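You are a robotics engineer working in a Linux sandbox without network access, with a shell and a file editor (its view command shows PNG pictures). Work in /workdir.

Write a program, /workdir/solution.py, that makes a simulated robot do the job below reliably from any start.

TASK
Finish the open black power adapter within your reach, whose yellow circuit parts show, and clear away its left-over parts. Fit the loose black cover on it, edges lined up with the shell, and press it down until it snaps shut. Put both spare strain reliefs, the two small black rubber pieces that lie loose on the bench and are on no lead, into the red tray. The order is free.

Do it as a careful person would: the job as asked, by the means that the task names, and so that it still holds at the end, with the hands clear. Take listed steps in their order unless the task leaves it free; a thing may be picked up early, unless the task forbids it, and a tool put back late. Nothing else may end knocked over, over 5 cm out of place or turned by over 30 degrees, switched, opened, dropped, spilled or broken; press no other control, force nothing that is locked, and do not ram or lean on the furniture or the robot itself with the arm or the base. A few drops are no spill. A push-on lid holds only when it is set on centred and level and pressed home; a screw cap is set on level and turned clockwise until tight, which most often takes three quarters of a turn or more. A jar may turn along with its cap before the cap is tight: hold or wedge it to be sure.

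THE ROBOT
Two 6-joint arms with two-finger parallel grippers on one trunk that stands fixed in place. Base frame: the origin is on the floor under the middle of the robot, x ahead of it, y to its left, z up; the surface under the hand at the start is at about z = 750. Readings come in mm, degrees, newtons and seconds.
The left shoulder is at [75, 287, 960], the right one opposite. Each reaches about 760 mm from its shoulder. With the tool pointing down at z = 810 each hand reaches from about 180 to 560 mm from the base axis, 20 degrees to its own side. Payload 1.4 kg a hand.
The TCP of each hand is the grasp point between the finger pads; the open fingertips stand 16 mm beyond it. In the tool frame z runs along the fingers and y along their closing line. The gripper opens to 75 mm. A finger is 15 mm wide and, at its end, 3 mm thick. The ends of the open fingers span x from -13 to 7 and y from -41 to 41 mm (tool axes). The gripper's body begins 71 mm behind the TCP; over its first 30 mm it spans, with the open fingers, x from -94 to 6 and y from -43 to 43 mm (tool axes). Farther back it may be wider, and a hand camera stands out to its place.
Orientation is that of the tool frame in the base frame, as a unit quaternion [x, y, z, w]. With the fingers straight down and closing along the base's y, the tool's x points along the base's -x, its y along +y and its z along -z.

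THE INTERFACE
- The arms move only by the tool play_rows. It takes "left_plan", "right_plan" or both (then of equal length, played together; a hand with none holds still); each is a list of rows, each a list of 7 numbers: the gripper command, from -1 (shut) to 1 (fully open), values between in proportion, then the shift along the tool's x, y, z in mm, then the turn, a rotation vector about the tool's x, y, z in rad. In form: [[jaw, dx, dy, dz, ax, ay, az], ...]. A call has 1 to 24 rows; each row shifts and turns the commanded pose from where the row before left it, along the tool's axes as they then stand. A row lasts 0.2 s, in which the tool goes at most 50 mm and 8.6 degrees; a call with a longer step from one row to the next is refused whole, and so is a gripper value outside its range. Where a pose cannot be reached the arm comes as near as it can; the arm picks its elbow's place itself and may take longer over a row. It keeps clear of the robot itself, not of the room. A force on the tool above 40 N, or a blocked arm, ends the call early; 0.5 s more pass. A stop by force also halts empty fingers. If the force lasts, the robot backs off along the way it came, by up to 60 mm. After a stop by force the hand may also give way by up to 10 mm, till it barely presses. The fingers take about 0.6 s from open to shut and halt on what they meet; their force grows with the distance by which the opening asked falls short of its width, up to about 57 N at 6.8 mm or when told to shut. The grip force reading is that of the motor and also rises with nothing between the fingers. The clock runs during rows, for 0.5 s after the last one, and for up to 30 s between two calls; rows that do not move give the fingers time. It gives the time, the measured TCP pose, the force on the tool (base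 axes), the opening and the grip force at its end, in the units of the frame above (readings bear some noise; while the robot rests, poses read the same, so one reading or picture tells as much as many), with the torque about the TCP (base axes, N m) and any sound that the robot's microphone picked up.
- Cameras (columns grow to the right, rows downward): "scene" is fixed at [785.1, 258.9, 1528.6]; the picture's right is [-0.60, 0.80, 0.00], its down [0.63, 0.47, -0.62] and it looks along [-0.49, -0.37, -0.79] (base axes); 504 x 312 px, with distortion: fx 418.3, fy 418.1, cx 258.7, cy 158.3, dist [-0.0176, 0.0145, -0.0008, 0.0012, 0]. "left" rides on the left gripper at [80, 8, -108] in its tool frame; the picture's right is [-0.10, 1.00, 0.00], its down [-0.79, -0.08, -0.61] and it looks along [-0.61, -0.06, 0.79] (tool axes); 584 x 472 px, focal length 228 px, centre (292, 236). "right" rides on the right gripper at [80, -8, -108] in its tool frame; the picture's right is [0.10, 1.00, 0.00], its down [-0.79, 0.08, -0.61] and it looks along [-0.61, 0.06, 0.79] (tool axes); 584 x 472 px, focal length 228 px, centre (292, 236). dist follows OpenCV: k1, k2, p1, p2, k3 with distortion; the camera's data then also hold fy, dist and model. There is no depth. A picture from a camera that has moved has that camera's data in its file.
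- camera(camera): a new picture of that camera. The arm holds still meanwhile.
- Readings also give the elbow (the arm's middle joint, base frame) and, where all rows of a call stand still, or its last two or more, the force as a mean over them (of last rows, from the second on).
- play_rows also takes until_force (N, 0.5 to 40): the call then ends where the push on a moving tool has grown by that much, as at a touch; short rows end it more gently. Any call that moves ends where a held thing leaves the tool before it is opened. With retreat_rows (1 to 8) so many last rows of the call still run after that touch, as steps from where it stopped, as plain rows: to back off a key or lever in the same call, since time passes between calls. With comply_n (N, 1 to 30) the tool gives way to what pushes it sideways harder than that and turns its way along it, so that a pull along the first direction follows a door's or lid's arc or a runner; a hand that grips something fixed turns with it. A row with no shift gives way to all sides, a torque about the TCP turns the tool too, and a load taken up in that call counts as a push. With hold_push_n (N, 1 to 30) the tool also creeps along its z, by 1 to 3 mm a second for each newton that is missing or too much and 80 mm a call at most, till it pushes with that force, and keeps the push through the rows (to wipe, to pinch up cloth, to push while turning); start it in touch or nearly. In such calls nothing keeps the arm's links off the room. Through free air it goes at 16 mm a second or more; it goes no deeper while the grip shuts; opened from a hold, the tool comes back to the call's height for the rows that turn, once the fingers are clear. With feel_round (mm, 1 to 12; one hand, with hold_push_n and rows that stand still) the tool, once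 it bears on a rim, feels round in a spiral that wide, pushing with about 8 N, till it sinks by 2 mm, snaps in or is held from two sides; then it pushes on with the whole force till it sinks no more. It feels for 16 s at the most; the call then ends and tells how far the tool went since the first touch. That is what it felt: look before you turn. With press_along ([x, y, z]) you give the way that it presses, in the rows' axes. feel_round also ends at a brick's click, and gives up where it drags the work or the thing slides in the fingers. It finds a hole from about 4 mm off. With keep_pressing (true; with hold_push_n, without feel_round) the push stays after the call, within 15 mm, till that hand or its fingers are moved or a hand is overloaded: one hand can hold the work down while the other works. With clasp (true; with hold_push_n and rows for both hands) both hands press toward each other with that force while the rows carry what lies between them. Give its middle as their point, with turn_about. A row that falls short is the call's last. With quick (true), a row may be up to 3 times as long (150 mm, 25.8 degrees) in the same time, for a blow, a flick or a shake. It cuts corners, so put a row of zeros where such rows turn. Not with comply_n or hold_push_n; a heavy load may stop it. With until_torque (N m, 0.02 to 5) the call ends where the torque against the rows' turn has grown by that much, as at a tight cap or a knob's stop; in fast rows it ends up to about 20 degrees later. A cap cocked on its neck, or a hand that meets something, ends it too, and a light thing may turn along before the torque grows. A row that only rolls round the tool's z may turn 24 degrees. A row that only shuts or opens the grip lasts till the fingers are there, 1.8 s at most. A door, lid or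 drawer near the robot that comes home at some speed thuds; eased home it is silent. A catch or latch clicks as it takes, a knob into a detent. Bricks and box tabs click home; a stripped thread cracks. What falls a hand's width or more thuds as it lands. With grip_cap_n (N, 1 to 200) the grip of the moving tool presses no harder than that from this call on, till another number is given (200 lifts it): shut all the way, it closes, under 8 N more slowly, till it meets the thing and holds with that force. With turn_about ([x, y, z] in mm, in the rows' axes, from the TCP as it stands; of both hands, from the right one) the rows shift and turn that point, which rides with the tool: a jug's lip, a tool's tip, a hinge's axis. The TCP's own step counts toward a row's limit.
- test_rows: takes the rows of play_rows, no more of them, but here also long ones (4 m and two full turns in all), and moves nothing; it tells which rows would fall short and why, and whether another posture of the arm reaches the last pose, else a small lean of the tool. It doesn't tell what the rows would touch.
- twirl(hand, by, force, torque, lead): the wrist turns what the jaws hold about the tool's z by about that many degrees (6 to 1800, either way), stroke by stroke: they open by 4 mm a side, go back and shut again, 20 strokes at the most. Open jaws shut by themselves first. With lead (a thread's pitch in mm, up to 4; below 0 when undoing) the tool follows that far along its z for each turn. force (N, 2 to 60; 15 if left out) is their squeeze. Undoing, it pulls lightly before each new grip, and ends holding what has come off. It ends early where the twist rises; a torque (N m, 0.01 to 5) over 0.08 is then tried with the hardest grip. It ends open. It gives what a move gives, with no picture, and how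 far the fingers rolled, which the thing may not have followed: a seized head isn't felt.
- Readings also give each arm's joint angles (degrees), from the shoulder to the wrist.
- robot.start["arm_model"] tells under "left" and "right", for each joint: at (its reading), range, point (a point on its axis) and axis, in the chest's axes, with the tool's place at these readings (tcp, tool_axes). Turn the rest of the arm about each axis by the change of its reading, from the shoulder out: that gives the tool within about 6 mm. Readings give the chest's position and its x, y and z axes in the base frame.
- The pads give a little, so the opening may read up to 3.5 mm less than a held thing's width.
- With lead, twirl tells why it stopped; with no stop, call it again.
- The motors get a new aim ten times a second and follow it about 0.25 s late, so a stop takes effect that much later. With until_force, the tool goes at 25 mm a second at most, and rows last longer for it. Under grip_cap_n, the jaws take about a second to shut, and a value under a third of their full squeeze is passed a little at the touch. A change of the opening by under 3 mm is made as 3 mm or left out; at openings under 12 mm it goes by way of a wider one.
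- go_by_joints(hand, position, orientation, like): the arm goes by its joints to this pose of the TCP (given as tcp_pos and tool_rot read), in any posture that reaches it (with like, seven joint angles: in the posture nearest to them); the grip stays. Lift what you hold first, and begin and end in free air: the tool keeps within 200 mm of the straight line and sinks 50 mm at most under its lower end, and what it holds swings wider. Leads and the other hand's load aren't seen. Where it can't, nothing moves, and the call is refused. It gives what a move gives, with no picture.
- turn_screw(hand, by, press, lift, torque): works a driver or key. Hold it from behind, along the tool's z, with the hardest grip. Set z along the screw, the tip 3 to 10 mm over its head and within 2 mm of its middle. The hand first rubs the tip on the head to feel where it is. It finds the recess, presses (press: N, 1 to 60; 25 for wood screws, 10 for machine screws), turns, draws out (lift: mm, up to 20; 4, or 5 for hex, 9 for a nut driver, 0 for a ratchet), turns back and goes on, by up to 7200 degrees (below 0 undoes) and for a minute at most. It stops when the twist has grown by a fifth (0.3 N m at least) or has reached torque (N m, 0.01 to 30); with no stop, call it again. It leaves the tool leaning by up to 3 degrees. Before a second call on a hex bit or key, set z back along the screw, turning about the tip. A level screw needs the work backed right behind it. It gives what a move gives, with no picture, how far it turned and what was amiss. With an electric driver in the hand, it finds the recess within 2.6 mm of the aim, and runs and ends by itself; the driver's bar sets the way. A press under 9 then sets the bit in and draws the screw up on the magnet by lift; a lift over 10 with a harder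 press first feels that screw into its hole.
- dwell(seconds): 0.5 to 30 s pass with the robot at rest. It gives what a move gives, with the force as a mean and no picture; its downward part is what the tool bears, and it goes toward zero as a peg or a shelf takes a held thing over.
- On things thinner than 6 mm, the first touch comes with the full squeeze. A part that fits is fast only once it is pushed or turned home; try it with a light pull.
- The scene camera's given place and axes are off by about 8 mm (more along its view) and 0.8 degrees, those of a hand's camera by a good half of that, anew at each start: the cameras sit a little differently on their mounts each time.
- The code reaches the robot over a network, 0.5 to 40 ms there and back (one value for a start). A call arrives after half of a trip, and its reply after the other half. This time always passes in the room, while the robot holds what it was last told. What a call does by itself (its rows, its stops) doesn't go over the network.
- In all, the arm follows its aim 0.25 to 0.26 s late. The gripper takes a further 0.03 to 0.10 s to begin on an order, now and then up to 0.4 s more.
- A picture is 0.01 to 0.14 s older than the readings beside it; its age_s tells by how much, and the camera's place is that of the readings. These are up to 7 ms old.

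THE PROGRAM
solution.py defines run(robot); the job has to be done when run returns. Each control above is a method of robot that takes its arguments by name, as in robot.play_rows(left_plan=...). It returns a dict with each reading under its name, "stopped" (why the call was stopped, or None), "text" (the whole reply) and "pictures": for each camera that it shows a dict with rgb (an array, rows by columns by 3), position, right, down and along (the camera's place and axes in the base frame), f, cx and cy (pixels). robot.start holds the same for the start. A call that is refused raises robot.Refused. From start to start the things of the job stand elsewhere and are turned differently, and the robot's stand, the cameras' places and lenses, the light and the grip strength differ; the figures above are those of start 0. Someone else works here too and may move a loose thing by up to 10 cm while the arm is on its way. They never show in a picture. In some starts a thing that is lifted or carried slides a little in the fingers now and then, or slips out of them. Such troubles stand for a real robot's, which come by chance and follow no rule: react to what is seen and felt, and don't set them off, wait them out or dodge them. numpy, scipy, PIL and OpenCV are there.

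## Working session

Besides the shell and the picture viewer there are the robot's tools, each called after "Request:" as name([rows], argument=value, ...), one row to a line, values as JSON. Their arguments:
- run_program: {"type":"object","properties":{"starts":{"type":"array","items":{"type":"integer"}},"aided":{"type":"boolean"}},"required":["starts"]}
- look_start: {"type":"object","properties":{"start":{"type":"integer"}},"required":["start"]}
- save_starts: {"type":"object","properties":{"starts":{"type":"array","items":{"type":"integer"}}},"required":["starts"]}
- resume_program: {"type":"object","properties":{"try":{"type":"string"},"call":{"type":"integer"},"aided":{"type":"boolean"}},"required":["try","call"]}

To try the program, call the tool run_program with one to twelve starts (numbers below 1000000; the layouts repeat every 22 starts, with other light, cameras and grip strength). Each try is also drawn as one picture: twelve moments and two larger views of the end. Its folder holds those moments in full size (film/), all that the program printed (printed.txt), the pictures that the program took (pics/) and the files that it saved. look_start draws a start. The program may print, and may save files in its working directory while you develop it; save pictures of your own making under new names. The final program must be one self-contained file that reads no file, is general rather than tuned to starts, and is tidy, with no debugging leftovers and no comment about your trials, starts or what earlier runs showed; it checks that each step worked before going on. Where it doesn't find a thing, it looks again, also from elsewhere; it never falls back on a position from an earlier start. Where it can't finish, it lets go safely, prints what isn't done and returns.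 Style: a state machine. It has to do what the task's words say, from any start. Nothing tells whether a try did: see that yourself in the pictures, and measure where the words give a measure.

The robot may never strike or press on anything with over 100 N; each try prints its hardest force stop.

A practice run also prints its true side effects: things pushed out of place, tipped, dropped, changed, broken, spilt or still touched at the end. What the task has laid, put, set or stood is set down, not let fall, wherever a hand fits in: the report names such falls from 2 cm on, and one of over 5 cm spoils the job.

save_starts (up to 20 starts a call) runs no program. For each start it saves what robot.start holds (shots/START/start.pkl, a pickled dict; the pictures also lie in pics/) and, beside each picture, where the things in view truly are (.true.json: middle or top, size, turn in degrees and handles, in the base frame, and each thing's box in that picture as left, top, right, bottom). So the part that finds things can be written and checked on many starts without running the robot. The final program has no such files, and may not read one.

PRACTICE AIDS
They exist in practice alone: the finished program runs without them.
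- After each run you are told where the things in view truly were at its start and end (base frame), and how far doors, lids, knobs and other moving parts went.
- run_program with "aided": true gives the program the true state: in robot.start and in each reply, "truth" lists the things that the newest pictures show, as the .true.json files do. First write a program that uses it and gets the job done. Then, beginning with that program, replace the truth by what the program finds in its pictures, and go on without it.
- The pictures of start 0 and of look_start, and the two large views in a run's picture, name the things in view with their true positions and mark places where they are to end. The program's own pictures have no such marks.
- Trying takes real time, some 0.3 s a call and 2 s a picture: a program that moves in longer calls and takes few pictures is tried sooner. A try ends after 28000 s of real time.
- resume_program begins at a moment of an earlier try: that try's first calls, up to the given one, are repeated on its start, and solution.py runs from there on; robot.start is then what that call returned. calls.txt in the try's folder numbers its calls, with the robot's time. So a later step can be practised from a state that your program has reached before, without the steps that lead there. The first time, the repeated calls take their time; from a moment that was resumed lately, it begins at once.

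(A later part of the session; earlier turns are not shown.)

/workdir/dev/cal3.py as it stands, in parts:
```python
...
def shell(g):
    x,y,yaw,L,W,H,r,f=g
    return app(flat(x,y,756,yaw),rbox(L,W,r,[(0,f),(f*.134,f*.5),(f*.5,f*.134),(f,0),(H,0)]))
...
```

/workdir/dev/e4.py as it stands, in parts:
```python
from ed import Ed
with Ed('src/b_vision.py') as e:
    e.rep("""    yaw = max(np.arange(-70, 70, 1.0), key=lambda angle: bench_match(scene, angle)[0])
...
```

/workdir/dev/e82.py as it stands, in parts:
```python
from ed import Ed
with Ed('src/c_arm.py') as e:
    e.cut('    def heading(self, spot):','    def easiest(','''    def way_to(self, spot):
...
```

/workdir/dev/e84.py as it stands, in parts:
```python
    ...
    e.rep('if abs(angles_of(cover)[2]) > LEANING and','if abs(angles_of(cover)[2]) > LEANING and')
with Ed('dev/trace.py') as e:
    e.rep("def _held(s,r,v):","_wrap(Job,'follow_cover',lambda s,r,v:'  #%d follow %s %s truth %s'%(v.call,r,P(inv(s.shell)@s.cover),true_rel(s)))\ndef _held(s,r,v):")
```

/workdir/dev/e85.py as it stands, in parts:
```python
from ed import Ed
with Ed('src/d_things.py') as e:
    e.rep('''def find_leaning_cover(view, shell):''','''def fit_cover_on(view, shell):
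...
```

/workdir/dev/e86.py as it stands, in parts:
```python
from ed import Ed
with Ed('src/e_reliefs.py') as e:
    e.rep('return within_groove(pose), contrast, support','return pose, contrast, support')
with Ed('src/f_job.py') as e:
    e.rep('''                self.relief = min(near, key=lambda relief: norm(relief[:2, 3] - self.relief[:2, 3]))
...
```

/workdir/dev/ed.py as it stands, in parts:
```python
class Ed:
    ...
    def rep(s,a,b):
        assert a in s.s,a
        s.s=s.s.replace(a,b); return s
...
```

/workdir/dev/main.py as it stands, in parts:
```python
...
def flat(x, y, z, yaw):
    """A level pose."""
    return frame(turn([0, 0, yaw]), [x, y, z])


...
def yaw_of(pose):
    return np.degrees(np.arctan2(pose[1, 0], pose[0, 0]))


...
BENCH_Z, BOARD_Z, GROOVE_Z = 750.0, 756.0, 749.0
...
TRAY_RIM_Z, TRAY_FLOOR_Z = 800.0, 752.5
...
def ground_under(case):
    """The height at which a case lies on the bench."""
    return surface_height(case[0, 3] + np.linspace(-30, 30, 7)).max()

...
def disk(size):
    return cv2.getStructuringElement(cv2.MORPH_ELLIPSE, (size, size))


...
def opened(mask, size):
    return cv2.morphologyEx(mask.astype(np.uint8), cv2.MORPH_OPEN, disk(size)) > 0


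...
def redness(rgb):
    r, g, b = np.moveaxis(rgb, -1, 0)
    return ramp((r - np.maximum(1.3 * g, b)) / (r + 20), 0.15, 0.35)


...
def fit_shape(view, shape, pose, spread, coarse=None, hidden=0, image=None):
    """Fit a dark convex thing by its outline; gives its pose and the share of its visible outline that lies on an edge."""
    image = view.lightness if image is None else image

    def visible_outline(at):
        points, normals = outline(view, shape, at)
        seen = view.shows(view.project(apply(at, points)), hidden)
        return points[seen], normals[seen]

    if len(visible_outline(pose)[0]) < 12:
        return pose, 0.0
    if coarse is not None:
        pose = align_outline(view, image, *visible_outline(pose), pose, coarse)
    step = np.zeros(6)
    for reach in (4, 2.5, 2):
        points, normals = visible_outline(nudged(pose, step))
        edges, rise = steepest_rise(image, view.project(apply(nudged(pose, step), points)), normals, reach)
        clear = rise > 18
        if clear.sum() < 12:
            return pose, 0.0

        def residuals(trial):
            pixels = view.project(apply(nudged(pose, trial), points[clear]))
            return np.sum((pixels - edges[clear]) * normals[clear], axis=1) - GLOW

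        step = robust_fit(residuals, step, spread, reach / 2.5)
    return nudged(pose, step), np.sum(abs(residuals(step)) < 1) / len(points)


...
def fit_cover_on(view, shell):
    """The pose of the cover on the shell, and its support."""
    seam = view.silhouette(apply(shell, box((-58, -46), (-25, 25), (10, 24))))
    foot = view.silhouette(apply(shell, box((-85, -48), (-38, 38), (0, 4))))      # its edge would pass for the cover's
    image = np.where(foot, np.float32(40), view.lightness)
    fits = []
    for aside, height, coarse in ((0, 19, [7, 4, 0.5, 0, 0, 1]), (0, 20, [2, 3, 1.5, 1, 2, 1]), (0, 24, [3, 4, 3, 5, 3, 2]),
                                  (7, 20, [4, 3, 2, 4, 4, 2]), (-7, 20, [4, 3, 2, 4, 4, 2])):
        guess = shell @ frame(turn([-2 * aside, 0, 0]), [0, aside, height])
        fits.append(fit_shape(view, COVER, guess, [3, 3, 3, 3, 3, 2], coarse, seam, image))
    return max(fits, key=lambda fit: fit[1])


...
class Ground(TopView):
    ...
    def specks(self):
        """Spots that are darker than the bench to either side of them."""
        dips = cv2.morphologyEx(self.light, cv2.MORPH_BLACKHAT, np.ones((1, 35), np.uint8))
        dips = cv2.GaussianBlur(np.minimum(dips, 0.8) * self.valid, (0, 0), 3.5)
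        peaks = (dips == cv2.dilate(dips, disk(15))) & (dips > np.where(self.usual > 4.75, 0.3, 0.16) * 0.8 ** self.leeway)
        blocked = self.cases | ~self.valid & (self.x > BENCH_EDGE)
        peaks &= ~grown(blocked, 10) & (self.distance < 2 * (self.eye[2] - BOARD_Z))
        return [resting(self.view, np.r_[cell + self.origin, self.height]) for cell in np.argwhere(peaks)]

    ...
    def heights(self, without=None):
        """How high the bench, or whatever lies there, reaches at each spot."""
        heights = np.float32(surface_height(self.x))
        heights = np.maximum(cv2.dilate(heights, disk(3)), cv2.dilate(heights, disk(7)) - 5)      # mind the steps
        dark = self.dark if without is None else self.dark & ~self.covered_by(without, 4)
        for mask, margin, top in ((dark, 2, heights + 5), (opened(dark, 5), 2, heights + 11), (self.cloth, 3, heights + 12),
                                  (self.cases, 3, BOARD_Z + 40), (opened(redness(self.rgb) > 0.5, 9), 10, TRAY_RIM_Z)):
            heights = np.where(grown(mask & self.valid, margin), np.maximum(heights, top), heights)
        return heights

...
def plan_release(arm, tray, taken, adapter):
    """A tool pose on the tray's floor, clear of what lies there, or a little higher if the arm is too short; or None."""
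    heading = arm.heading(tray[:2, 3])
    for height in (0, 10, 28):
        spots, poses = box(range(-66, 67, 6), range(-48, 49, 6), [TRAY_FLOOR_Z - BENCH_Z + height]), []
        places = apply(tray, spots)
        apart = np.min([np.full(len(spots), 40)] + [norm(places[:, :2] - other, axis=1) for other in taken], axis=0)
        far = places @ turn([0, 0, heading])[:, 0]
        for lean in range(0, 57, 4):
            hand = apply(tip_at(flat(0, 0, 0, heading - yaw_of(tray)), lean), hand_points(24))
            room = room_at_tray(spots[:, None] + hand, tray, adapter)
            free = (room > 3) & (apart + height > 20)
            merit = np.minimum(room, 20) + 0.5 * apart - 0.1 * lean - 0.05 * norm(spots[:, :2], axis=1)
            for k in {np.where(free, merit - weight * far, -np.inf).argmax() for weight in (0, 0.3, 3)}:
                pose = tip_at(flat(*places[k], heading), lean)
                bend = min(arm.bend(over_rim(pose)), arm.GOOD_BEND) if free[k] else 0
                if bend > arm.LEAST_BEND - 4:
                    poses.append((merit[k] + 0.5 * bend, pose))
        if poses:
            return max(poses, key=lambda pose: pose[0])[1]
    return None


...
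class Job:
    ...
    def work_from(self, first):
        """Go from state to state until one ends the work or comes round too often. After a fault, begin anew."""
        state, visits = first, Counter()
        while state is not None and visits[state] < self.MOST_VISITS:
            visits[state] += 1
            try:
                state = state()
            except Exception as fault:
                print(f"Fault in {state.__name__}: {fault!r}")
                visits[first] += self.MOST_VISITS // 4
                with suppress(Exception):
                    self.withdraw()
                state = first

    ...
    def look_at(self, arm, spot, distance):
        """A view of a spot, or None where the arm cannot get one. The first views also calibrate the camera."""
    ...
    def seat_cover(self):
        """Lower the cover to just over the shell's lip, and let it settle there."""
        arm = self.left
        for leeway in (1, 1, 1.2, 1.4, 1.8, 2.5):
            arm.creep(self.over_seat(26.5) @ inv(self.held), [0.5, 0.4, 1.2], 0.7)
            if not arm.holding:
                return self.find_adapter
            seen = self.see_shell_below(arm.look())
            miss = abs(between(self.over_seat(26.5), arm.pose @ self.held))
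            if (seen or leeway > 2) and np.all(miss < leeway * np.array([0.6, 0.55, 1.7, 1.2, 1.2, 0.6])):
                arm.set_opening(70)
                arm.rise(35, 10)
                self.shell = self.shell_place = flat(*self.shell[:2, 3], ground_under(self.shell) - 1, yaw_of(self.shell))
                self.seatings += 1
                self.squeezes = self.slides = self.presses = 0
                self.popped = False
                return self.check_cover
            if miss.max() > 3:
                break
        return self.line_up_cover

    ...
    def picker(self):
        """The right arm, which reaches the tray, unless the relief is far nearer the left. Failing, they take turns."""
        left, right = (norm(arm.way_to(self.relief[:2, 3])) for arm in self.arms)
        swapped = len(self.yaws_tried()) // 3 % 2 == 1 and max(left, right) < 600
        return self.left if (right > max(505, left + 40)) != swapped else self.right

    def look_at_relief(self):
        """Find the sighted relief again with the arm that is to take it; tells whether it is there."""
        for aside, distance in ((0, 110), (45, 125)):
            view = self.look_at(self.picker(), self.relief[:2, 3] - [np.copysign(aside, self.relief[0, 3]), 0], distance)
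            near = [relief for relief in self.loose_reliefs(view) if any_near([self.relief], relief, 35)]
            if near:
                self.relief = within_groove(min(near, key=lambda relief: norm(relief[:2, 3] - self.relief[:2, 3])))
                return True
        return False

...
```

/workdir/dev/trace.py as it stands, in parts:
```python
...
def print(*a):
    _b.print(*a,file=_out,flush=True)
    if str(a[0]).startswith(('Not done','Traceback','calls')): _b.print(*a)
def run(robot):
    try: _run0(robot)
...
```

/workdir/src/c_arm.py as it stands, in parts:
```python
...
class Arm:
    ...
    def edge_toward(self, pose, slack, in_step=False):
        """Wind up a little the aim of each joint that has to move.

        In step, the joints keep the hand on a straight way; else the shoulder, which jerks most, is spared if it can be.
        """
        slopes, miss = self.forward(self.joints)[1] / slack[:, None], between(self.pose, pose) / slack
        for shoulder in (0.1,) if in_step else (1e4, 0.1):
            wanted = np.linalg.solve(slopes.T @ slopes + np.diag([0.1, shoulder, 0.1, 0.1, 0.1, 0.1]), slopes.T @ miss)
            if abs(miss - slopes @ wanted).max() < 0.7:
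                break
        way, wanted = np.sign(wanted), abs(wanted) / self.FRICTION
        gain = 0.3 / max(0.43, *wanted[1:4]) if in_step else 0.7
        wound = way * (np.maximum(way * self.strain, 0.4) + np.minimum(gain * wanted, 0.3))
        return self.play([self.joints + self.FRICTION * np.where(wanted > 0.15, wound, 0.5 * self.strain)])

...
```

```bash
cd /workdir/dev; cat > e87.py <<'E'
from ed import Ed
with Ed('src/b_vision.py') as e:
    e.rep('gives its pose and the share of its visible outline that lies on an edge."""','gives its pose and the share of that outline that lies on an edge."""')
with Ed('src/c_arm.py') as e:
    e.rep('In step, the joints keep the hand on a straight way; else the shoulder, which jerks most, is spared if it can be.',
          'In step, the joints keep the hand on a straight way. Else the shoulder, which jerks most, moves only if it must.')
with Ed('src/d_things.py') as e:
    e.rep('''    for aside, height, coarse in ((0, 19, [7, 4, 0.5, 0, 0, 1]), (0, 20, [2, 3, 1.5, 1, 2, 1]), (0, 24, [3, 4, 3, 5, 3, 2]),
                                  (7, 20, [4, 3, 2, 4, 4, 2]), (-7, 20, [4, 3, 2, 4, 4, 2])):''',
'''    for aside, height, coarse in ((0, 19, [7, 4, 0.5, 0, 0, 1]), (0, 20, [2, 3, 1.5, 1, 2, 1]),
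                                  (0, 24, [3, 4, 3, 5, 3, 2]),
                                  (7, 20, [4, 3, 2, 4, 4, 2]), (-7, 20, [4, 3, 2, 4, 4, 2])):''')
with Ed('src/e_reliefs.py') as e:
    e.rep('''        peaks = (dips == cv2.dilate(dips, disk(15))) & (dips > np.where(self.usual > 4.75, 0.3, 0.16) * 0.8 ** self.leeway)
''','''        least = np.where(self.usual > 4.75, 0.3, 0.16) * 0.8 ** self.leeway
        peaks = (dips == cv2.dilate(dips, disk(15))) & (dips > least)
''')
    e.rep('''        for mask, margin, top in ((dark, 2, heights + 5), (opened(dark, 5), 2, heights + 11), (self.cloth, 3, heights + 12),
                                  (self.cases, 3, BOARD_Z + 40), (opened(redness(self.rgb) > 0.5, 9), 10, TRAY_RIM_Z)):''',
'''        for mask, margin, top in ((dark, 2, heights + 5), (opened(dark, 5), 2, heights + 11),
                                  (self.cloth, 3, heights + 12), (self.cases, 3, BOARD_Z + 40),
                                  (opened(redness(self.rgb) > 0.5, 9), 10, TRAY_RIM_Z)):''')
    e.rep('''"""A tool pose on the tray's floor, clear of what lies there, or a little higher if the arm is too short; or None."""''',
          '''"""A tool pose at a free spot of the tray's floor, or a little over it where the arm is too short; or None."""''')
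with Ed('src/f_job.py') as e:
    e.rep('''                self.shell = self.shell_place = flat(*self.shell[:2, 3], ground_under(self.shell) - 1, yaw_of(self.shell))
''','''                self.shell = flat(*self.shell[:2, 3], ground_under(self.shell) - 1, yaw_of(self.shell))
                self.shell_place = self.shell
''')
    e.rep('''            view = self.look_at(self.picker(), self.relief[:2, 3] - [np.copysign(aside, self.relief[0, 3]), 0], distance)
''','''            spot = self.relief[:2, 3] - [np.copysign(aside, self.relief[0, 3]), 0]
            view = self.look_at(self.picker(), spot, distance)
''')
    e.rep('''print(f"Fault in {state.__name__}: {fault!r}")''','''print(f"Fault in {state.__name__}: {fault!r}")''')
with Ed('dev/trace.py') as e:
    e.rep("('Not done','Traceback','calls')","('Not done','Traceback','calls','Fault')")
    e.rep("""    _b.print(*a,file=_out,flush=True)
""","""    _b.print(*a,file=_out,flush=True)
    if str(a[0]).startswith('Fault'): _b.print(_tb.format_exc(),file=_out,flush=True)
""")
E
python3 e87.py; ./build.sh trace.py; awk 'length>120' main.py | wc -l; cat > sm.sh <<'E'
#!/bin/bash
for r in /workdir/runs/$1_*; do echo $(basename $r | cut -c10-) $(grep "^==\|^Fault" $r/trace.txt | awk '{print $2}' | sed 's/_cover//; s/_relief/R/; s/find_adapter/FA/; s/approach_shell/ap/; s/gauge_height/ga/; s/tuck_wire/tw/; s/check_tray/ct/' | tr '\n' ' ' | sed 's/FA ap ga tw tw grip line_up seat check/[A]/; s/square press check/[P]/; s/findR gripR placeR ct/[R]/g') "| bottoms" $(grep -c bottom $r/trace.txt); done
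E
chmod +x sm.sh; ./sm.sh 098
```

```text
2019 solution.py
0
277 [A] [P] ct [R] [R] | bottoms 5
278 [A] [P] ct findR gripR placeR placeR placeR placeR placeR placeR placeR placeR placeR placeR placeR placeR placeR placeR placeR placeR placeR placeR placeR placeR placeR placeR placeR placeR placeR placeR placeR placeR placeR placeR placeR placeR placeR placeR placeR placeR placeR placeR placeR placeR | bottoms 1
279 [A] [P] ct [R] [R] | bottoms 4
280 [A] [P] ct [R] [R] | bottoms 2
281 [A] square slide check [P] ct [R] [R] | bottoms 2
282 FA ap ga tw tw grip line_up seat line_up lay_aside FA ap tw grip line_up seat check square slide check [P] ct [R] [R] | bottoms 3
283 [A] [P] ct [R] findR gripR hand_over [R] | bottoms 7
284 [A] [P] ct [R] findR gripR hand_over [R] | bottoms 5
285 [A] square slide check [P] ct [R] [R] | bottoms 4
```

Request:
run_program(starts=[308,309,310,311,312,313,314,315,316,317,318,319], aided=true)

```text
start 308: the program ran to its end; ended at 430 s after 427 calls; force stops 0; side effects: none; picture: runs/101_start308/film.png
truly, at the start (base frame, mm): closed power adapter middle [489.0, 13.0, 772.0], turned -133.0 degrees; spare strain relief middle [321.0, 74.0, 754.0], turned -131.0 degrees; red reject tray middle [573.0, -148.0, 775.0], turned -135.0 degrees; spare strain relief middle [376.0, -85.0, 760.0], turned 163.0 degrees; output lead middle [420.0, 99.0, 756.0]; strain relief middle [435.0, 41.0, 773.0], turned -133.0 degrees; white rag middle [220.0, -131.0, 762.0], its own corners [[306.0, -111.0, 760.0], [252.0, -137.0, 753.0], [191.0, -226.0, 758.0], [138.0, -41.0, 742.0]], 49% lying open; coiled lead middle [471.0, 180.0, 755.0], turned 47.0 degrees; plug lead middle [496.0, 225.0, 752.0]; adapter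 cover middle [559.0, 78.0, 765.0], turned -135.0 degrees; barrel plug middle [547.0, 259.0, 755.0], turned -135.0 degrees; white rag middle [366.0, -364.0, 764.0], its own corners [[446.0, -328.0, 755.0], [386.0, -353.0, 751.0], [265.0, -423.0, 753.0], [365.0, -242.0, 751.0]], 40% lying open
truly, at the end (base frame, mm): closed power adapter middle [485.0, 11.0, 772.0], turned -130.0 degrees; spare strain relief middle [549.0, -167.0, 759.0], turned 107.0 degrees; red reject tray middle [575.0, -148.0, 775.0], turned -135.0 degrees; spare strain relief middle [569.0, -162.0, 758.0], turned 105.0 degrees; white rag middle [366.0, -364.0, 764.0], its own corners [[446.0, -328.0, 755.0], [386.0, -353.0, 751.0], [265.0, -423.0, 753.0], [365.0, -242.0, 751.0]], 40% lying open; white rag middle [220.0, -131.0, 762.0], its own corners [[306.0, -111.0, 760.0], [252.0, -137.0, 753.0], [191.0, -226.0, 758.0], [138.0, -41.0, 742.0]], 49% lying open; adapter cover middle [485.0, 11.0, 784.0], turned -130.0 degrees; strain relief middle [431.0, 37.0, 774.0], turned -135.0 degrees; plug lead middle [496.0, 225.0, 752.0]; coiled lead middle [471.0, 180.0, 755.0], turned 47.0 degrees; barrel plug middle [547.0, 259.0, 755.0], turned -135.0 degrees; output lead middle [419.0, 97.0, 756.0]
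truly, parts that move: desk fan vanes turns from 0 (shut) to 180 (open) degrees: -0 at the start, -0 to -0 on the way, -0 at the end; desk fan speed dial turns from 0 (shut) to 120 (open) degrees: 0 at the start, 0 to 0 on the way, 0 at the end
calls 428 pictures 42

start 309: the program ran to its end; ended at 400 s after 414 calls; force stops 0; side effects: none; picture: runs/101_start309/film.png
truly, at the start (base frame, mm): closed power adapter middle [524.0, -22.0, 772.0], turned -133.0 degrees; spare strain relief middle [417.0, -7.0, 754.0], turned -98.0 degrees; red reject tray middle [634.0, -153.0, 775.0], turned 42.0 degrees; spare strain relief middle [453.0, -84.0, 760.0], turned 22.0 degrees; white rag middle [256.0, -166.0, 762.0], its own corners [[341.0, -146.0, 760.0], [287.0, -172.0, 753.0], [226.0, -262.0, 758.0], [174.0, -76.0, 742.0]], 49% lying open; output lead middle [455.0, 64.0, 756.0]; strain relief middle [471.0, 6.0, 773.0], turned -133.0 degrees; coiled lead middle [506.0, 144.0, 755.0], turned 47.0 degrees; white rag middle [401.0, -399.0, 764.0], its own corners [[482.0, -363.0, 755.0], [422.0, -388.0, 751.0], [301.0, -458.0, 753.0], [400.0, -277.0, 751.0]], 40% lying open; plug lead middle [531.0, 190.0, 752.0]; adapter cover middle [594.0, 43.0, 765.0], turned -135.0 degrees; barrel plug middle [583.0, 224.0, 755.0], turned -135.0 degrees
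truly, at the end (base frame, mm): closed power adapter middle [524.0, -22.0, 772.0], turned -134.0 degrees; spare strain relief middle [615.0, -170.0, 758.0], turned -73.0 degrees; red reject tray middle [634.0, -153.0, 775.0], turned 42.0 degrees; spare strain relief middle [643.0, -203.0, 758.0], turned -90.0 degrees; white rag middle [256.0, -166.0, 762.0], its own corners [[341.0, -146.0, 760.0], [287.0, -172.0, 753.0], [226.0, -262.0, 758.0], [174.0, -76.0, 742.0]], 49% lying open; white rag middle [401.0, -399.0, 764.0], its own corners [[482.0, -363.0, 755.0], [422.0, -388.0, 751.0], [301.0, -458.0, 753.0], [400.0, -277.0, 751.0]], 40% lying open; strain relief middle [471.0, 6.0, 773.0], turned -133.0 degrees; adapter cover middle [524.0, -22.0, 784.0], turned -134.0 degrees; output lead middle [455.0, 64.0, 756.0]
truly, parts that move: desk fan speed dial turns from 0 (shut) to 120 (open) degrees: 0 at the start, 0 to 0 on the way, 0 at the end; desk fan vanes turns from 0 (shut) to 180 (open) degrees: -0 at the start, -0 to -0 on the way, -0 at the end
calls 415 pictures 43

start 310: the program ran to its end; ended at 449 s after 441 calls; force stops 0; side effects: none; picture: runs/101_start310/film.png
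truly, at the start (base frame, mm): closed power adapter middle [489.0, 14.0, 772.0], turned -133.0 degrees; spare strain relief middle [350.0, 16.0, 754.0], turned -160.0 degrees; red reject tray middle [666.0, -82.0, 775.0], turned -133.0 degrees; spare strain relief middle [465.0, -124.0, 760.0], turned -41.0 degrees; white rag middle [220.0, -131.0, 762.0], its own corners [[306.0, -111.0, 760.0], [252.0, -137.0, 753.0], [191.0, -226.0, 758.0], [138.0, -41.0, 742.0]], 49% lying open; strain relief middle [435.0, 41.0, 773.0], turned -133.0 degrees; output lead middle [420.0, 99.0, 756.0]; white rag middle [366.0, -364.0, 764.0], its own corners [[446.0, -328.0, 755.0], [387.0, -353.0, 751.0], [265.0, -423.0, 753.0], [365.0, -242.0, 751.0]], 40% lying open; coiled lead middle [471.0, 180.0, 755.0], turned 47.0 degrees; plug lead middle [496.0, 226.0, 752.0]; adapter cover middle [559.0, 78.0, 765.0], turned -135.0 degrees; barrel plug middle [547.0, 260.0, 755.0], turned -135.0 degrees
truly, at the end (base frame, mm): closed power adapter middle [488.0, 13.0, 772.0], turned -133.0 degrees; red reject tray middle [671.0, -81.0, 775.0], turned -133.0 degrees; spare strain relief middle [682.0, -123.0, 758.0], turned -68.0 degrees; white rag middle [366.0, -364.0, 764.0], its own corners [[446.0, -328.0, 755.0], [387.0, -353.0, 751.0], [265.0, -423.0, 753.0], [365.0, -242.0, 751.0]], 40% lying open; white rag middle [220.0, -131.0, 762.0], its own corners [[306.0, -111.0, 760.0], [252.0, -137.0, 753.0], [191.0, -226.0, 758.0], [138.0, -41.0, 742.0]], 49% lying open; adapter cover middle [488.0, 13.0, 784.0], turned -133.0 degrees; strain relief middle [435.0, 41.0, 774.0], turned -133.0 degrees; plug lead middle [496.0, 226.0, 752.0]; coiled lead middle [471.0, 180.0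, 755.0], turned 47.0 degrees; output lead middle [420.0, 99.0, 756.0]; barrel plug middle [547.0, 260.0, 755.0], turned -135.0 degrees
truly, parts that move: desk fan vanes turns from 0 (shut) to 180 (open) degrees: -0 at the start, -0 to -0 on the way, -0 at the end; desk fan speed dial turns from 0 (shut) to 120 (open) degrees: 0 at the start, 0 to 0 on the way, 0 at the end
calls 442 pictures 41

start 311: the program ran to its end; ended at 368 s after 372 calls; force stops 0; side effects: none; picture: runs/101_start311/film.png
truly, at the start (base frame, mm): closed power adapter middle [489.0, 14.0, 772.0], turned -133.0 degrees; spare strain relief middle [322.0, -55.0, 754.0], turned -36.0 degrees; red reject tray middle [559.0, -168.0, 775.0], turned -123.0 degrees; spare strain relief middle [404.0, -131.0, 760.0], turned -50.0 degrees; white rag middle [220.0, -131.0, 762.0], its own corners [[306.0, -111.0, 760.0], [252.0, -137.0, 753.0], [191.0, -226.0, 758.0], [138.0, -41.0, 742.0]], 49% lying open; strain relief middle [435.0, 41.0, 773.0], turned -133.0 degrees; output lead middle [420.0, 99.0, 756.0]; coiled lead middle [471.0, 180.0, 755.0], turned 47.0 degrees; white rag middle [366.0, -364.0, 764.0], its own corners [[446.0, -328.0, 755.0], [387.0, -353.0, 751.0], [265.0, -423.0, 753.0], [365.0, -242.0, 751.0]], 40% lying open; plug lead middle [496.0, 226.0, 752.0]; adapter cover middle [559.0, 78.0, 765.0], turned -135.0 degrees; barrel plug middle [547.0, 260.0, 755.0], turned -135.0 degrees
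truly, at the end (base frame, mm): closed power adapter middle [489.0, 15.0, 772.0], turned -133.0 degrees; spare strain relief middle [543.0, -199.0, 758.0], turned -75.0 degrees; red reject tray middle [559.0, -168.0, 775.0], turned -123.0 degrees; spare strain relief middle [563.0, -168.0, 758.0], turned -75.0 degrees; white rag middle [366.0, -364.0, 764.0], its own corners [[446.0, -328.0, 755.0], [387.0, -353.0, 751.0], [265.0, -423.0, 753.0], [365.0, -242.0, 751.0]], 40% lying open; white rag middle [220.0, -131.0, 762.0], its own corners [[306.0, -111.0, 760.0], [252.0, -137.0, 753.0], [191.0, -226.0, 758.0], [138.0, -41.0, 742.0]], 49% lying open; desk fan middle [449.0, 649.0, 879.0], turned 130.0 degrees; adapter cover middle [489.0, 15.0, 784.0], turned -133.0 degrees; strain relief middle [436.0, 42.0, 773.0], turned -133.0 degrees; desk fan cord middle [260.0, 735.0, 727.0]; plug lead middle [496.0, 226.0, 752.0]; coiled lead middle [471.0, 180.0, 755.0], turned 47.0 degrees; desk fan speed dial middle [499.0, 691.0, 767.0], turned to 0.0 degrees (shut 0.0, open 120.0); barrel plug middle [547.0, 260.0, 755.0], turned -135.0 degrees; output lead middle [419.0, 99.0, 756.0]
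truly, parts that move: desk fan speed dial turns from 0 (shut) to 120 (open) degrees: 0 at the start, 0 to 0 on the way, 0 at the end; desk fan vanes turns from 0 (shut) to 180 (open) degrees: -0 at the start, -0 to -0 on the way, -0 at the end
calls 373 pictures 40

start 312: the program ran to its end; ended at 433 s after 397 calls; force stops 0; side effects: none; picture: runs/101_start312/film.png
truly, at the start (base frame, mm): closed power adapter middle [453.0, 49.0, 772.0], turned -133.0 degrees; spare strain relief middle [330.0, 165.0, 754.0], turned 59.0 degrees; red reject tray middle [560.0, -93.0, 775.0], turned -128.0 degrees; spare strain relief middle [371.0, 11.0, 760.0], turned -83.0 degrees; white rag middle [185.0, -96.0, 762.0], its own corners [[270.0, -76.0, 760.0], [216.0, -102.0, 753.0], [156.0, -191.0, 758.0], [103.0, -5.0, 742.0]], 49% lying open; output lead middle [384.0, 134.0, 756.0]; strain relief middle [400.0, 77.0, 773.0], turned -133.0 degrees; coiled lead middle [436.0, 215.0, 755.0], turned 47.0 degrees; plug lead middle [460.0, 261.0, 752.0]; adapter cover middle [523.0, 113.0, 765.0], turned -135.0 degrees; white rag middle [330.0, -329.0, 764.0], its own corners [[411.0, -293.0, 755.0], [351.0, -317.0, 751.0], [230.0, -387.0, 753.0], [329.0, -207.0, 751.0]], 40% lying open; barrel plug middle [512.0, 295.0, 755.0], turned -135.0 degrees
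truly, at the end (base frame, mm): closed power adapter middle [456.0, 51.0, 772.0], turned -133.0 degrees; spare strain relief middle [525.0, -117.0, 758.0], turned -71.0 degrees; red reject tray middle [562.0, -92.0, 775.0], turned -128.0 degrees; spare strain relief middle [552.0, -110.0, 758.0], turned -65.0 degrees; white rag middle [330.0, -329.0, 764.0], its own corners [[411.0, -293.0, 755.0], [351.0, -317.0, 751.0], [230.0, -387.0, 753.0], [329.0, -207.0, 751.0]], 40% lying open; white rag middle [185.0, -96.0, 762.0], its own corners [[270.0, -76.0, 760.0], [216.0, -102.0, 753.0], [156.0, -191.0, 758.0], [103.0, -5.0, 742.0]], 49% lying open; plug lead middle [460.0, 261.0, 752.0]; coiled lead middle [436.0, 215.0, 755.0], turned 47.0 degrees; barrel plug middle [512.0, 295.0, 755.0], turned -135.0 degrees; adapter cover middle [456.0, 51.0, 784.0], turned -133.0 degrees; strain relief middle [402.0, 78.0, 773.0], turned -130.0 degrees; output lead middle [385.0, 134.0, 756.0]; aluminium profile middle [672.0, -205.0, 770.0], turned -133.0 degrees
truly, parts that move: desk fan vanes turns from 0 (shut) to 180 (open) degrees: -0 at the start, -0 to -0 on the way, -0 at the end; desk fan speed dial turns from 0 (shut) to 120 (open) degrees: 0 at the start, 0 to 0 on the way, 0 at the end
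calls 398 pictures 43

start 313: the program ran to its end; ended at 343 s after 348 calls; force stops 0; side effects: none; picture: runs/101_start313/film.png
truly, at the start (base frame, mm): closed power adapter middle [489.0, 14.0, 772.0], turned -133.0 degrees; spare strain relief middle [335.0, 89.0, 754.0], turned 6.0 degrees; red reject tray middle [539.0, -195.0, 775.0], turned -143.0 degrees; spare strain relief middle [477.0, -96.0, 760.0], turned -51.0 degrees; white rag middle [220.0, -131.0, 762.0], its own corners [[306.0, -111.0, 760.0], [252.0, -137.0, 753.0], [191.0, -226.0, 758.0], [138.0, -41.0, 742.0]], 49% lying open; strain relief middle [435.0, 41.0, 773.0], turned -133.0 degrees; output lead middle [420.0, 99.0, 756.0]; white rag middle [366.0, -364.0, 764.0], its own corners [[446.0, -328.0, 755.0], [387.0, -353.0, 751.0], [265.0, -423.0, 753.0], [365.0, -242.0, 751.0]], 40% lying open; coiled lead middle [471.0, 180.0, 755.0], turned 47.0 degrees; plug lead middle [496.0, 226.0, 752.0]; adapter cover middle [559.0, 78.0, 765.0], turned -135.0 degrees; barrel plug middle [547.0, 260.0, 755.0], turned -135.0 degrees
truly, at the end (base frame, mm): closed power adapter middle [491.0, 12.0, 772.0], turned -132.0 degrees; spare strain relief middle [500.0, -210.0, 758.0], turned -78.0 degrees; red reject tray middle [539.0, -195.0, 775.0], turned -143.0 degrees; spare strain relief middle [543.0, -194.0, 758.0], turned -80.0 degrees; white rag middle [366.0, -364.0, 764.0], its own corners [[446.0, -328.0, 755.0], [387.0, -353.0, 751.0], [265.0, -423.0, 753.0], [365.0, -242.0, 751.0]], 40% lying open; white rag middle [220.0, -131.0, 762.0], its own corners [[306.0, -111.0, 760.0], [252.0, -137.0, 753.0], [191.0, -226.0, 758.0], [138.0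, -41.0, 742.0]], 49% lying open; adapter cover middle [491.0, 12.0, 785.0], turned -132.0 degrees; strain relief middle [437.0, 40.0, 773.0], turned -133.0 degrees; plug lead middle [496.0, 226.0, 752.0]; coiled lead middle [471.0, 180.0, 755.0], turned 47.0 degrees; barrel plug middle [547.0, 260.0, 755.0], turned -135.0 degrees; output lead middle [421.0, 98.0, 756.0]
truly, parts that move: desk fan vanes turns from 0 (shut) to 180 (open) degrees: -0 at the start, -0 to -0 on the way, -0 at the end; desk fan speed dial turns from 0 (shut) to 120 (open) degrees: 0 at the start, 0 to 0 on the way, 0 at the end
calls 349 pictures 41

start 314: the program ran to its end; ended at 620 s after 564 calls; force stops 0; side effects: none; picture: runs/101_start314/film.png
truly, at the start (base frame, mm): closed power adapter middle [489.0, 84.0, 772.0], turned -133.0 degrees; spare strain relief middle [359.0, 197.0, 754.0], turned 35.0 degrees; red reject tray middle [586.0, -67.0, 775.0], turned -144.0 degrees; spare strain relief middle [452.0, -46.0, 760.0], turned -60.0 degrees; white rag middle [220.0, -60.0, 762.0], its own corners [[306.0, -40.0, 760.0], [252.0, -66.0, 753.0], [191.0, -156.0, 758.0], [138.0, 30.0, 742.0]], 49% lying open; strain relief middle [435.0, 112.0, 773.0], turned -133.0 degrees; output lead middle [420.0, 169.0, 756.0]; coiled lead middle [471.0, 250.0, 755.0], turned 47.0 degrees; plug lead middle [496.0, 296.0, 752.0]; adapter cover middle [559.0, 148.0, 765.0], turned -135.0 degrees; white rag middle [366.0, -293.0, 764.0], its own corners [[446.0, -257.0, 755.0], [386.0, -282.0, 751.0], [265.0, -352.0, 753.0], [365.0, -171.0, 751.0]], 40% lying open; barrel plug middle [547.0, 330.0, 755.0], turned -135.0 degrees
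truly, at the end (base frame, mm): closed power adapter middle [488.0, 84.0, 772.0], turned -133.0 degrees; spare strain relief middle [534.0, -79.0, 758.0], turned -59.0 degrees; red reject tray middle [588.0, -67.0, 775.0], turned -144.0 degrees; spare strain relief middle [565.0, -79.0, 758.0], turned -153.0 degrees; white rag middle [366.0, -293.0, 764.0], its own corners [[446.0, -257.0, 755.0], [386.0, -282.0, 751.0], [265.0, -352.0, 753.0], [365.0, -171.0, 751.0]], 40% lying open; white rag middle [220.0, -60.0, 762.0], its own corners [[306.0, -40.0, 760.0], [252.0, -66.0, 753.0], [191.0, -156.0, 758.0], [138.0, 30.0, 742.0]], 49% lying open; plug lead middle [496.0, 296.0, 752.0]; coiled lead middle [471.0, 250.0, 755.0], turned 47.0 degrees; output lead middle [420.0, 169.0, 756.0]; barrel plug middle [547.0, 330.0, 755.0], turned -135.0 degrees; adapter cover middle [488.0, 84.0, 784.0], turned -133.0 degrees
truly, parts that move: desk fan vanes turns from 0 (shut) to 180 (open) degrees: -0 at the start, -0 to -0 on the way, -0 at the end
calls 565 pictures 50

start 315: the program ran to its end; ended at 434 s after 418 calls; force stops 0; side effects: none; picture: runs/101_start315/film.png
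truly, at the start (base frame, mm): closed power adapter middle [489.0, -57.0, 772.0], turned -133.0 degrees; spare strain relief middle [384.0, 80.0, 754.0], turned 86.0 degrees; red reject tray middle [589.0, -187.0, 775.0], turned -133.0 degrees; spare strain relief middle [387.0, -232.0, 760.0], turned 160.0 degrees; white rag middle [220.0, -202.0, 762.0], its own corners [[306.0, -182.0, 760.0], [252.0, -208.0, 753.0], [191.0, -297.0, 758.0], [138.0, -111.0, 742.0]], 49% lying open; output lead middle [420.0, 28.0, 756.0]; strain relief middle [435.0, -29.0, 773.0], turned -133.0 degrees; coiled lead middle [471.0, 109.0, 755.0], turned 47.0 degrees; plug lead middle [496.0, 155.0, 752.0]; adapter cover middle [559.0, 7.0, 765.0], turned -135.0 degrees; white rag middle [366.0, -435.0, 764.0], its own corners [[446.0, -399.0, 755.0], [387.0, -423.0, 751.0], [265.0, -493.0, 753.0], [365.0, -313.0, 751.0]], 40% lying open; barrel plug middle [547.0, 189.0, 755.0], turned -135.0 degrees
truly, at the end (base frame, mm): closed power adapter middle [487.0, -60.0, 772.0], turned -134.0 degrees; spare strain relief middle [585.0, -195.0, 758.0], turned 105.0 degrees; red reject tray middle [589.0, -187.0, 775.0], turned -133.0 degrees; spare strain relief middle [545.0, -209.0, 758.0], turned 105.0 degrees; white rag middle [220.0, -202.0, 762.0], its own corners [[306.0, -182.0, 760.0], [252.0, -208.0, 753.0], [191.0, -297.0, 758.0], [138.0, -111.0, 742.0]], 49% lying open; white rag middle [366.0, -435.0, 764.0], its own corners [[446.0, -399.0, 755.0], [387.0, -423.0, 751.0], [265.0, -493.0, 753.0], [365.0, -313.0, 751.0]], 40% lying open; adapter cover middle [487.0, -60.0, 784.0], turned -134.0 degrees; strain relief middle [434.0, -31.0, 773.0], turned -135.0 degrees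; output lead middle [420.0, 28.0, 756.0]
truly, parts that move: desk fan vanes turns from 0 (shut) to 180 (open) degrees: -0 at the start, -0 to -0 on the way, -0 at the end; desk fan speed dial turns from 0 (shut) to 120 (open) degrees: 0 at the start, 0 to 0 on the way, 0 at the end
calls 419 pictures 45

start 316: the program did not end by itself; ended at 318 s after 310 calls; force stops 0; side effects: spare relief is still touched; picture: runs/101_start316/film.png
truly, at the start (base frame, mm): closed power adapter middle [453.0, 49.0, 772.0], turned -133.0 degrees; spare strain relief middle [225.0, 23.0, 754.0], turned -84.0 degrees; red reject tray middle [568.0, -69.0, 775.0], turned -135.0 degrees; spare strain relief middle [347.0, -119.0, 760.0], turned 10.0 degrees; strain relief middle [400.0, 77.0, 773.0], turned -133.0 degrees; output lead middle [384.0, 134.0, 756.0]; white rag middle [185.0, -96.0, 762.0], its own corners [[270.0, -76.0, 760.0], [216.0, -102.0, 753.0], [156.0, -191.0, 758.0], [103.0, -5.0, 742.0]], 49% lying open; coiled lead middle [436.0, 215.0, 755.0], turned 47.0 degrees; white rag middle [330.0, -329.0, 764.0], its own corners [[411.0, -293.0, 755.0], [351.0, -317.0, 751.0], [230.0, -387.0, 753.0], [329.0, -207.0, 751.0]], 40% lying open; adapter cover middle [523.0, 113.0, 765.0], turned -135.0 degrees; plug lead middle [460.0, 261.0, 752.0]; barrel plug middle [512.0, 295.0, 755.0], turned -135.0 degrees; aluminium profile middle [672.0, -205.0, 770.0], turned -133.0 degrees
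truly, at the end (base frame, mm): closed power adapter middle [452.0, 48.0, 772.0], turned -133.0 degrees; spare strain relief middle [518.0, -88.0, 761.0], turned -66.0 degrees; red reject tray middle [571.0, -68.0, 775.0], turned -135.0 degrees; spare strain relief middle [549.0, -85.0, 758.0], turned -64.0 degrees; adapter cover middle [452.0, 48.0, 784.0], turned -133.0 degrees; aluminium profile middle [672.0, -205.0, 770.0], turned -133.0 degrees; strain relief middle [399.0, 76.0, 773.0], turned -134.0 degrees; output lead middle [384.0, 134.0, 756.0]; white rag middle [330.0, -329.0, 764.0], its own corners [[411.0, -293.0, 755.0], [351.0, -317.0, 751.0], [230.0, -387.0, 753.0], [329.0, -207.0, 751.0]], 40% lying open; coiled lead middle [436.0, 215.0, 755.0], turned 47.0 degrees; white rag middle [185.0, -96.0, 762.0], its own corners [[270.0, -76.0, 760.0], [216.0, -102.0, 753.0], [156.0, -191.0, 758.0], [103.0, -5.0, 742.0]], 49% lying open; barrel plug middle [512.0, 295.0, 755.0], turned -135.0 degrees; yellow earth lead middle [923.0, -2.0, 880.0]
truly, parts that move: desk fan vanes turns from 0 (shut) to 180 (open) degrees: -0 at the start, -0 to -0 on the way, -0 at the end; desk fan speed dial turns from 0 (shut) to 120 (open) degrees: 0 at the start, 0 to 0 on the way, 0 at the end

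start 317: the program ran to its end; ended at 384 s after 371 calls; force stops 0; side effects: none; picture: runs/101_start317/film.png
truly, at the start (base frame, mm): closed power adapter middle [559.0, 14.0, 772.0], turned -133.0 degrees; spare strain relief middle [440.0, -4.0, 754.0], turned -170.0 degrees; red reject tray middle [579.0, -204.0, 775.0], turned -130.0 degrees; spare strain relief middle [475.0, -38.0, 760.0], turned -170.0 degrees; white rag middle [291.0, -131.0, 762.0], its own corners [[376.0, -111.0, 760.0], [322.0, -137.0, 753.0], [262.0, -226.0, 758.0], [209.0, -41.0, 742.0]], 49% lying open; output lead middle [490.0, 99.0, 756.0]; strain relief middle [506.0, 41.0, 773.0], turned -133.0 degrees; white rag middle [436.0, -364.0, 764.0], its own corners [[517.0, -328.0, 755.0], [457.0, -353.0, 751.0], [336.0, -423.0, 753.0], [435.0, -242.0, 751.0]], 40% lying open; coiled lead middle [542.0, 180.0, 755.0], turned 47.0 degrees; plug lead middle [566.0, 226.0, 752.0]; adapter cover middle [629.0, 78.0, 765.0], turned -135.0 degrees
truly, at the end (base frame, mm): closed power adapter middle [561.0, 12.0, 772.0], turned -133.0 degrees; spare strain relief middle [529.0, -230.0, 758.0], turned -80.0 degrees; red reject tray middle [580.0, -204.0, 775.0], turned -130.0 degrees; spare strain relief middle [568.0, -221.0, 758.0], turned -80.0 degrees; white rag middle [291.0, -131.0, 762.0], its own corners [[376.0, -111.0, 760.0], [322.0, -137.0, 753.0], [262.0, -226.0, 758.0], [209.0, -41.0, 742.0]], 49% lying open; white rag middle [436.0, -364.0, 764.0], its own corners [[517.0, -328.0, 755.0], [457.0, -353.0, 751.0], [336.0, -423.0, 753.0], [435.0, -242.0, 751.0]], 40% lying open; strain relief middle [508.0, 40.0, 773.0], turned -133.0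 degrees; adapter cover middle [561.0, 12.0, 785.0], turned -133.0 degrees
truly, parts that move: desk fan vanes turns from 0 (shut) to 180 (open) degrees: -0 at the start, -0 to -0 on the way, -0 at the end
calls 372 pictures 38

start 318: the program ran to its end; ended at 484 s after 434 calls; force stops 0; side effects: none; picture: runs/101_start318/film.png
truly, at the start (base frame, mm): closed power adapter middle [489.0, 14.0, 772.0], turned -133.0 degrees; spare strain relief middle [382.0, 109.0, 754.0], turned 171.0 degrees; red reject tray middle [535.0, -168.0, 775.0], turned -134.0 degrees; spare strain relief middle [409.0, -117.0, 760.0], turned -37.0 degrees; white rag middle [220.0, -131.0, 762.0], its own corners [[306.0, -111.0, 760.0], [252.0, -137.0, 753.0], [191.0, -226.0, 758.0], [138.0, -41.0, 742.0]], 49% lying open; output lead middle [420.0, 99.0, 756.0]; strain relief middle [435.0, 41.0, 773.0], turned -133.0 degrees; coiled lead middle [471.0, 180.0, 755.0], turned 47.0 degrees; white rag middle [366.0, -364.0, 764.0], its own corners [[446.0, -328.0, 755.0], [387.0, -353.0, 751.0], [265.0, -423.0, 753.0], [365.0, -242.0, 751.0]], 40% lying open; plug lead middle [496.0, 226.0, 752.0]; adapter cover middle [559.0, 78.0, 765.0], turned -135.0 degrees; barrel plug middle [547.0, 260.0, 755.0], turned -135.0 degrees
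truly, at the end (base frame, mm): closed power adapter middle [488.0, 14.0, 772.0], turned -133.0 degrees; spare strain relief middle [517.0, -185.0, 758.0], turned 105.0 degrees; red reject tray middle [535.0, -168.0, 775.0], turned -134.0 degrees; spare strain relief middle [540.0, -168.0, 758.0], turned -70.0 degrees; white rag middle [366.0, -364.0, 764.0], its own corners [[446.0, -328.0, 755.0], [387.0, -353.0, 751.0], [265.0, -423.0, 753.0], [365.0, -242.0, 751.0]], 40% lying open; white rag middle [220.0, -131.0, 762.0], its own corners [[306.0, -111.0, 760.0], [252.0, -137.0, 753.0], [191.0, -226.0, 758.0], [138.0, -41.0, 742.0]], 49% lying open; adapter cover middle [488.0, 14.0, 784.0], turned -133.0 degrees; strain relief middle [435.0, 42.0, 774.0], turned -133.0 degrees; plug lead middle [496.0, 226.0, 752.0]; coiled lead middle [471.0, 180.0, 755.0], turned 47.0 degrees; barrel plug middle [547.0, 260.0, 755.0], turned -135.0 degrees; output lead middle [419.0, 99.0, 756.0]
truly, parts that move: desk fan vanes turns from 0 (shut) to 180 (open) degrees: -0 at the start, -0 to -0 on the way, -0 at the end; desk fan speed dial turns from 0 (shut) to 120 (open) degrees: 0 at the start, 0 to 0 on the way, 0 at the end
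calls 435 pictures 45

start 319: the program ran to its end; ended at 378 s after 369 calls; force stops 0; side effects: none; picture: runs/101_start319/film.png
truly, at the start (base frame, mm): closed power adapter middle [489.0, 84.0, 772.0], turned -133.0 degrees; spare strain relief middle [290.0, 85.0, 754.0], turned -105.0 degrees; red reject tray middle [573.0, -78.0, 775.0], turned -135.0 degrees; spare strain relief middle [517.0, 6.0, 760.0], turned -67.0 degrees; white rag middle [220.0, -60.0, 762.0], its own corners [[306.0, -40.0, 760.0], [252.0, -66.0, 753.0], [191.0, -156.0, 758.0], [138.0, 30.0, 742.0]], 49% lying open; strain relief middle [435.0, 112.0, 773.0], turned -133.0 degrees; output lead middle [419.0, 170.0, 756.0]; white rag middle [366.0, -293.0, 764.0], its own corners [[446.0, -257.0, 755.0], [387.0, -282.0, 751.0], [265.0, -352.0, 753.0], [365.0, -171.0, 751.0]], 40% lying open; coiled lead middle [471.0, 250.0, 755.0], turned 47.0 degrees; plug lead middle [496.0, 296.0, 752.0]; adapter cover middle [559.0, 149.0, 765.0], turned -135.0 degrees; barrel plug middle [547.0, 330.0, 755.0], turned -135.0 degrees
truly, at the end (base frame, mm): closed power adapter middle [488.0, 84.0, 772.0], turned -133.0 degrees; spare strain relief middle [524.0, -96.0, 758.0], turned -68.0 degrees; red reject tray middle [573.0, -78.0, 775.0], turned -135.0 degrees; spare strain relief middle [553.0, -100.0, 758.0], turned -64.0 degrees; white rag middle [366.0, -293.0, 764.0], its own corners [[446.0, -257.0, 755.0], [387.0, -282.0, 751.0], [265.0, -352.0, 753.0], [365.0, -171.0, 751.0]], 40% lying open; white rag middle [220.0, -60.0, 762.0], its own corners [[306.0, -40.0, 760.0], [252.0, -66.0, 753.0], [191.0, -156.0, 758.0], [138.0, 30.0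, 742.0]], 49% lying open; plug lead middle [496.0, 296.0, 752.0]; coiled lead middle [471.0, 250.0, 755.0], turned 47.0 degrees; output lead middle [419.0, 170.0, 756.0]; barrel plug middle [547.0, 330.0, 755.0], turned -135.0 degrees; adapter cover middle [488.0, 84.0, 784.0], turned -133.0 degrees
truly, parts that move: desk fan vanes turns from 0 (shut) to 180 (open) degrees: -0 at the start, -0 to -0 on the way, -0 at the end
calls 370 pictures 38
```

```bash
cd /workdir; cp -r src src_101; dev/sm.sh 101
```

```text
308 [A] [P] ct [R] [R] | bottoms 4
309 [A] [P] ct [R] [R] | bottoms 2
310 [A] [P] ct [R] [R] | bottoms 2
311 [A] [P] ct [R] [R] | bottoms 2
312 [A] [P] ct [R] findR gripR setR_aside [R] | bottoms 4
313 [A] [P] ct [R] [R] | bottoms 2
314 [A] [P] ct [R] findR gripR setR_aside [R] | bottoms 5
315 [A] square slide check [P] ct [R] [R] | bottoms 2
316 [A] [P] ct [R] findR gripR placeR | bottoms 2
317 [A] [P] ct [R] [R] | bottoms 2
318 [A] [P] ct [R] findR gripR setR_aside [R] | bottoms 4
319 [A] [P] ct [R] [R] | bottoms 3
```

```bash
cd /workdir/runs; ls -la --time-style=full-iso 101_start316 | cut -c24- | head -14; tail -3 101_start316/calls.txt; cat 101_start316/printed.txt | tail; tail -5 101_start316/trace.txt; for r in 101_start31[4-8] 094_start27[1-4]; do echo $r $(stat -c %y $r/calls.txt $r/trace.txt $r/film.png $(ls -t $r/state*.pkl | tail -1) | cut -c12-19); done; dmesg 2>/dev/null | tail -5; cat /sys/fs/cgroup/memory.events /sys/fs/cgroup/memory.peak /sys/fs/cgroup/memory.max 2>/dev/null; df -h /workdir /tmp | tail -2; tail -8 101_start310/trace.txt
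```

```text
ent    4096 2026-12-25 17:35:50.418046002 +0000 .
ent    4096 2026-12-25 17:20:01.206046002 +0000 ..
ent    6484 1970-01-01 00:00:00.000000000 +0000 calls.txt
ent    4096 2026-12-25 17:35:50.306046002 +0000 film
ent 1595177 1970-01-01 00:00:00.000000000 +0000 film.png
ent    4096 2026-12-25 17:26:43.837849968 +0000 pics
ent       0 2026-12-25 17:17:08.151391022 +0000 printed.txt
ent  100239 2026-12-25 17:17:07.597253102 +0000 solution.py
ent   13562 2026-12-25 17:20:17.766046002 +0000 state103.pkl
ent   13721 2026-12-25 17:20:19.800466214 +0000 state104.pkl
ent   13359 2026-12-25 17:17:41.654046002 +0000 state11.pkl
ent   13720 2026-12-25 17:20:52.442788940 +0000 state121.pkl
ent   13359 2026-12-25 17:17:48.693106829 +0000 state15.pkl
308 316.6 s play_rows
309 317.4 s play_rows
310 318.1 s play_rows
  grip 9.0
== place_relief #286
  tray (147.8 56.5 750.0 y-90.3) has [[146, 29]]
  release [18.  24.   2.5] lean 31 bend 67
  release [-54.   24.    2.5] lean 20 bend 66
101_start314 00:00:00 17:43:07 00:00:00 17:18:51
101_start315 00:00:00 17:38:30 00:00:00 17:17:23
101_start316 00:00:00 17:26:45 00:00:00 17:17:22
101_start317 00:00:00 17:38:31 00:00:00 17:20:15
101_start318 00:00:00 17:40:51 00:00:00 17:20:16
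094_start271 00:00:00 14:28:42 00:00:00 14:05:22
094_start272 14:11:10 14:06:12
094_start273 14:11:00 14:05:17
094_start274 00:00:00 14:29:50 00:00:00 14:04:39
/dev/vda        252G   25G   57G  30% /
/dev/vda        252G   25G   57G  30% /
== place_relief #344
  tray (177.4 78.4 750.0 y-87.6) has [[178, 65]]
  release [30.  36.   2.5] lean 43 bend 54
  release [30.  30.   2.5] lean 43 bend 56
  feel False tip z 761.5
== check_tray #435
  tray (179.0 82.4 750.0 y-87.7) has [[220, 65], [179, 70]]
calls 442 pictures 41stat: cannot statx '094_start272/calls.txt': No such file or directory
stat: cannot statx '094_start272/film.png': No such file or directory
stat: cannot statx '094_start273/calls.txt': No such file or directory
stat: cannot statx '094_start273/film.png': No such file or directory
```

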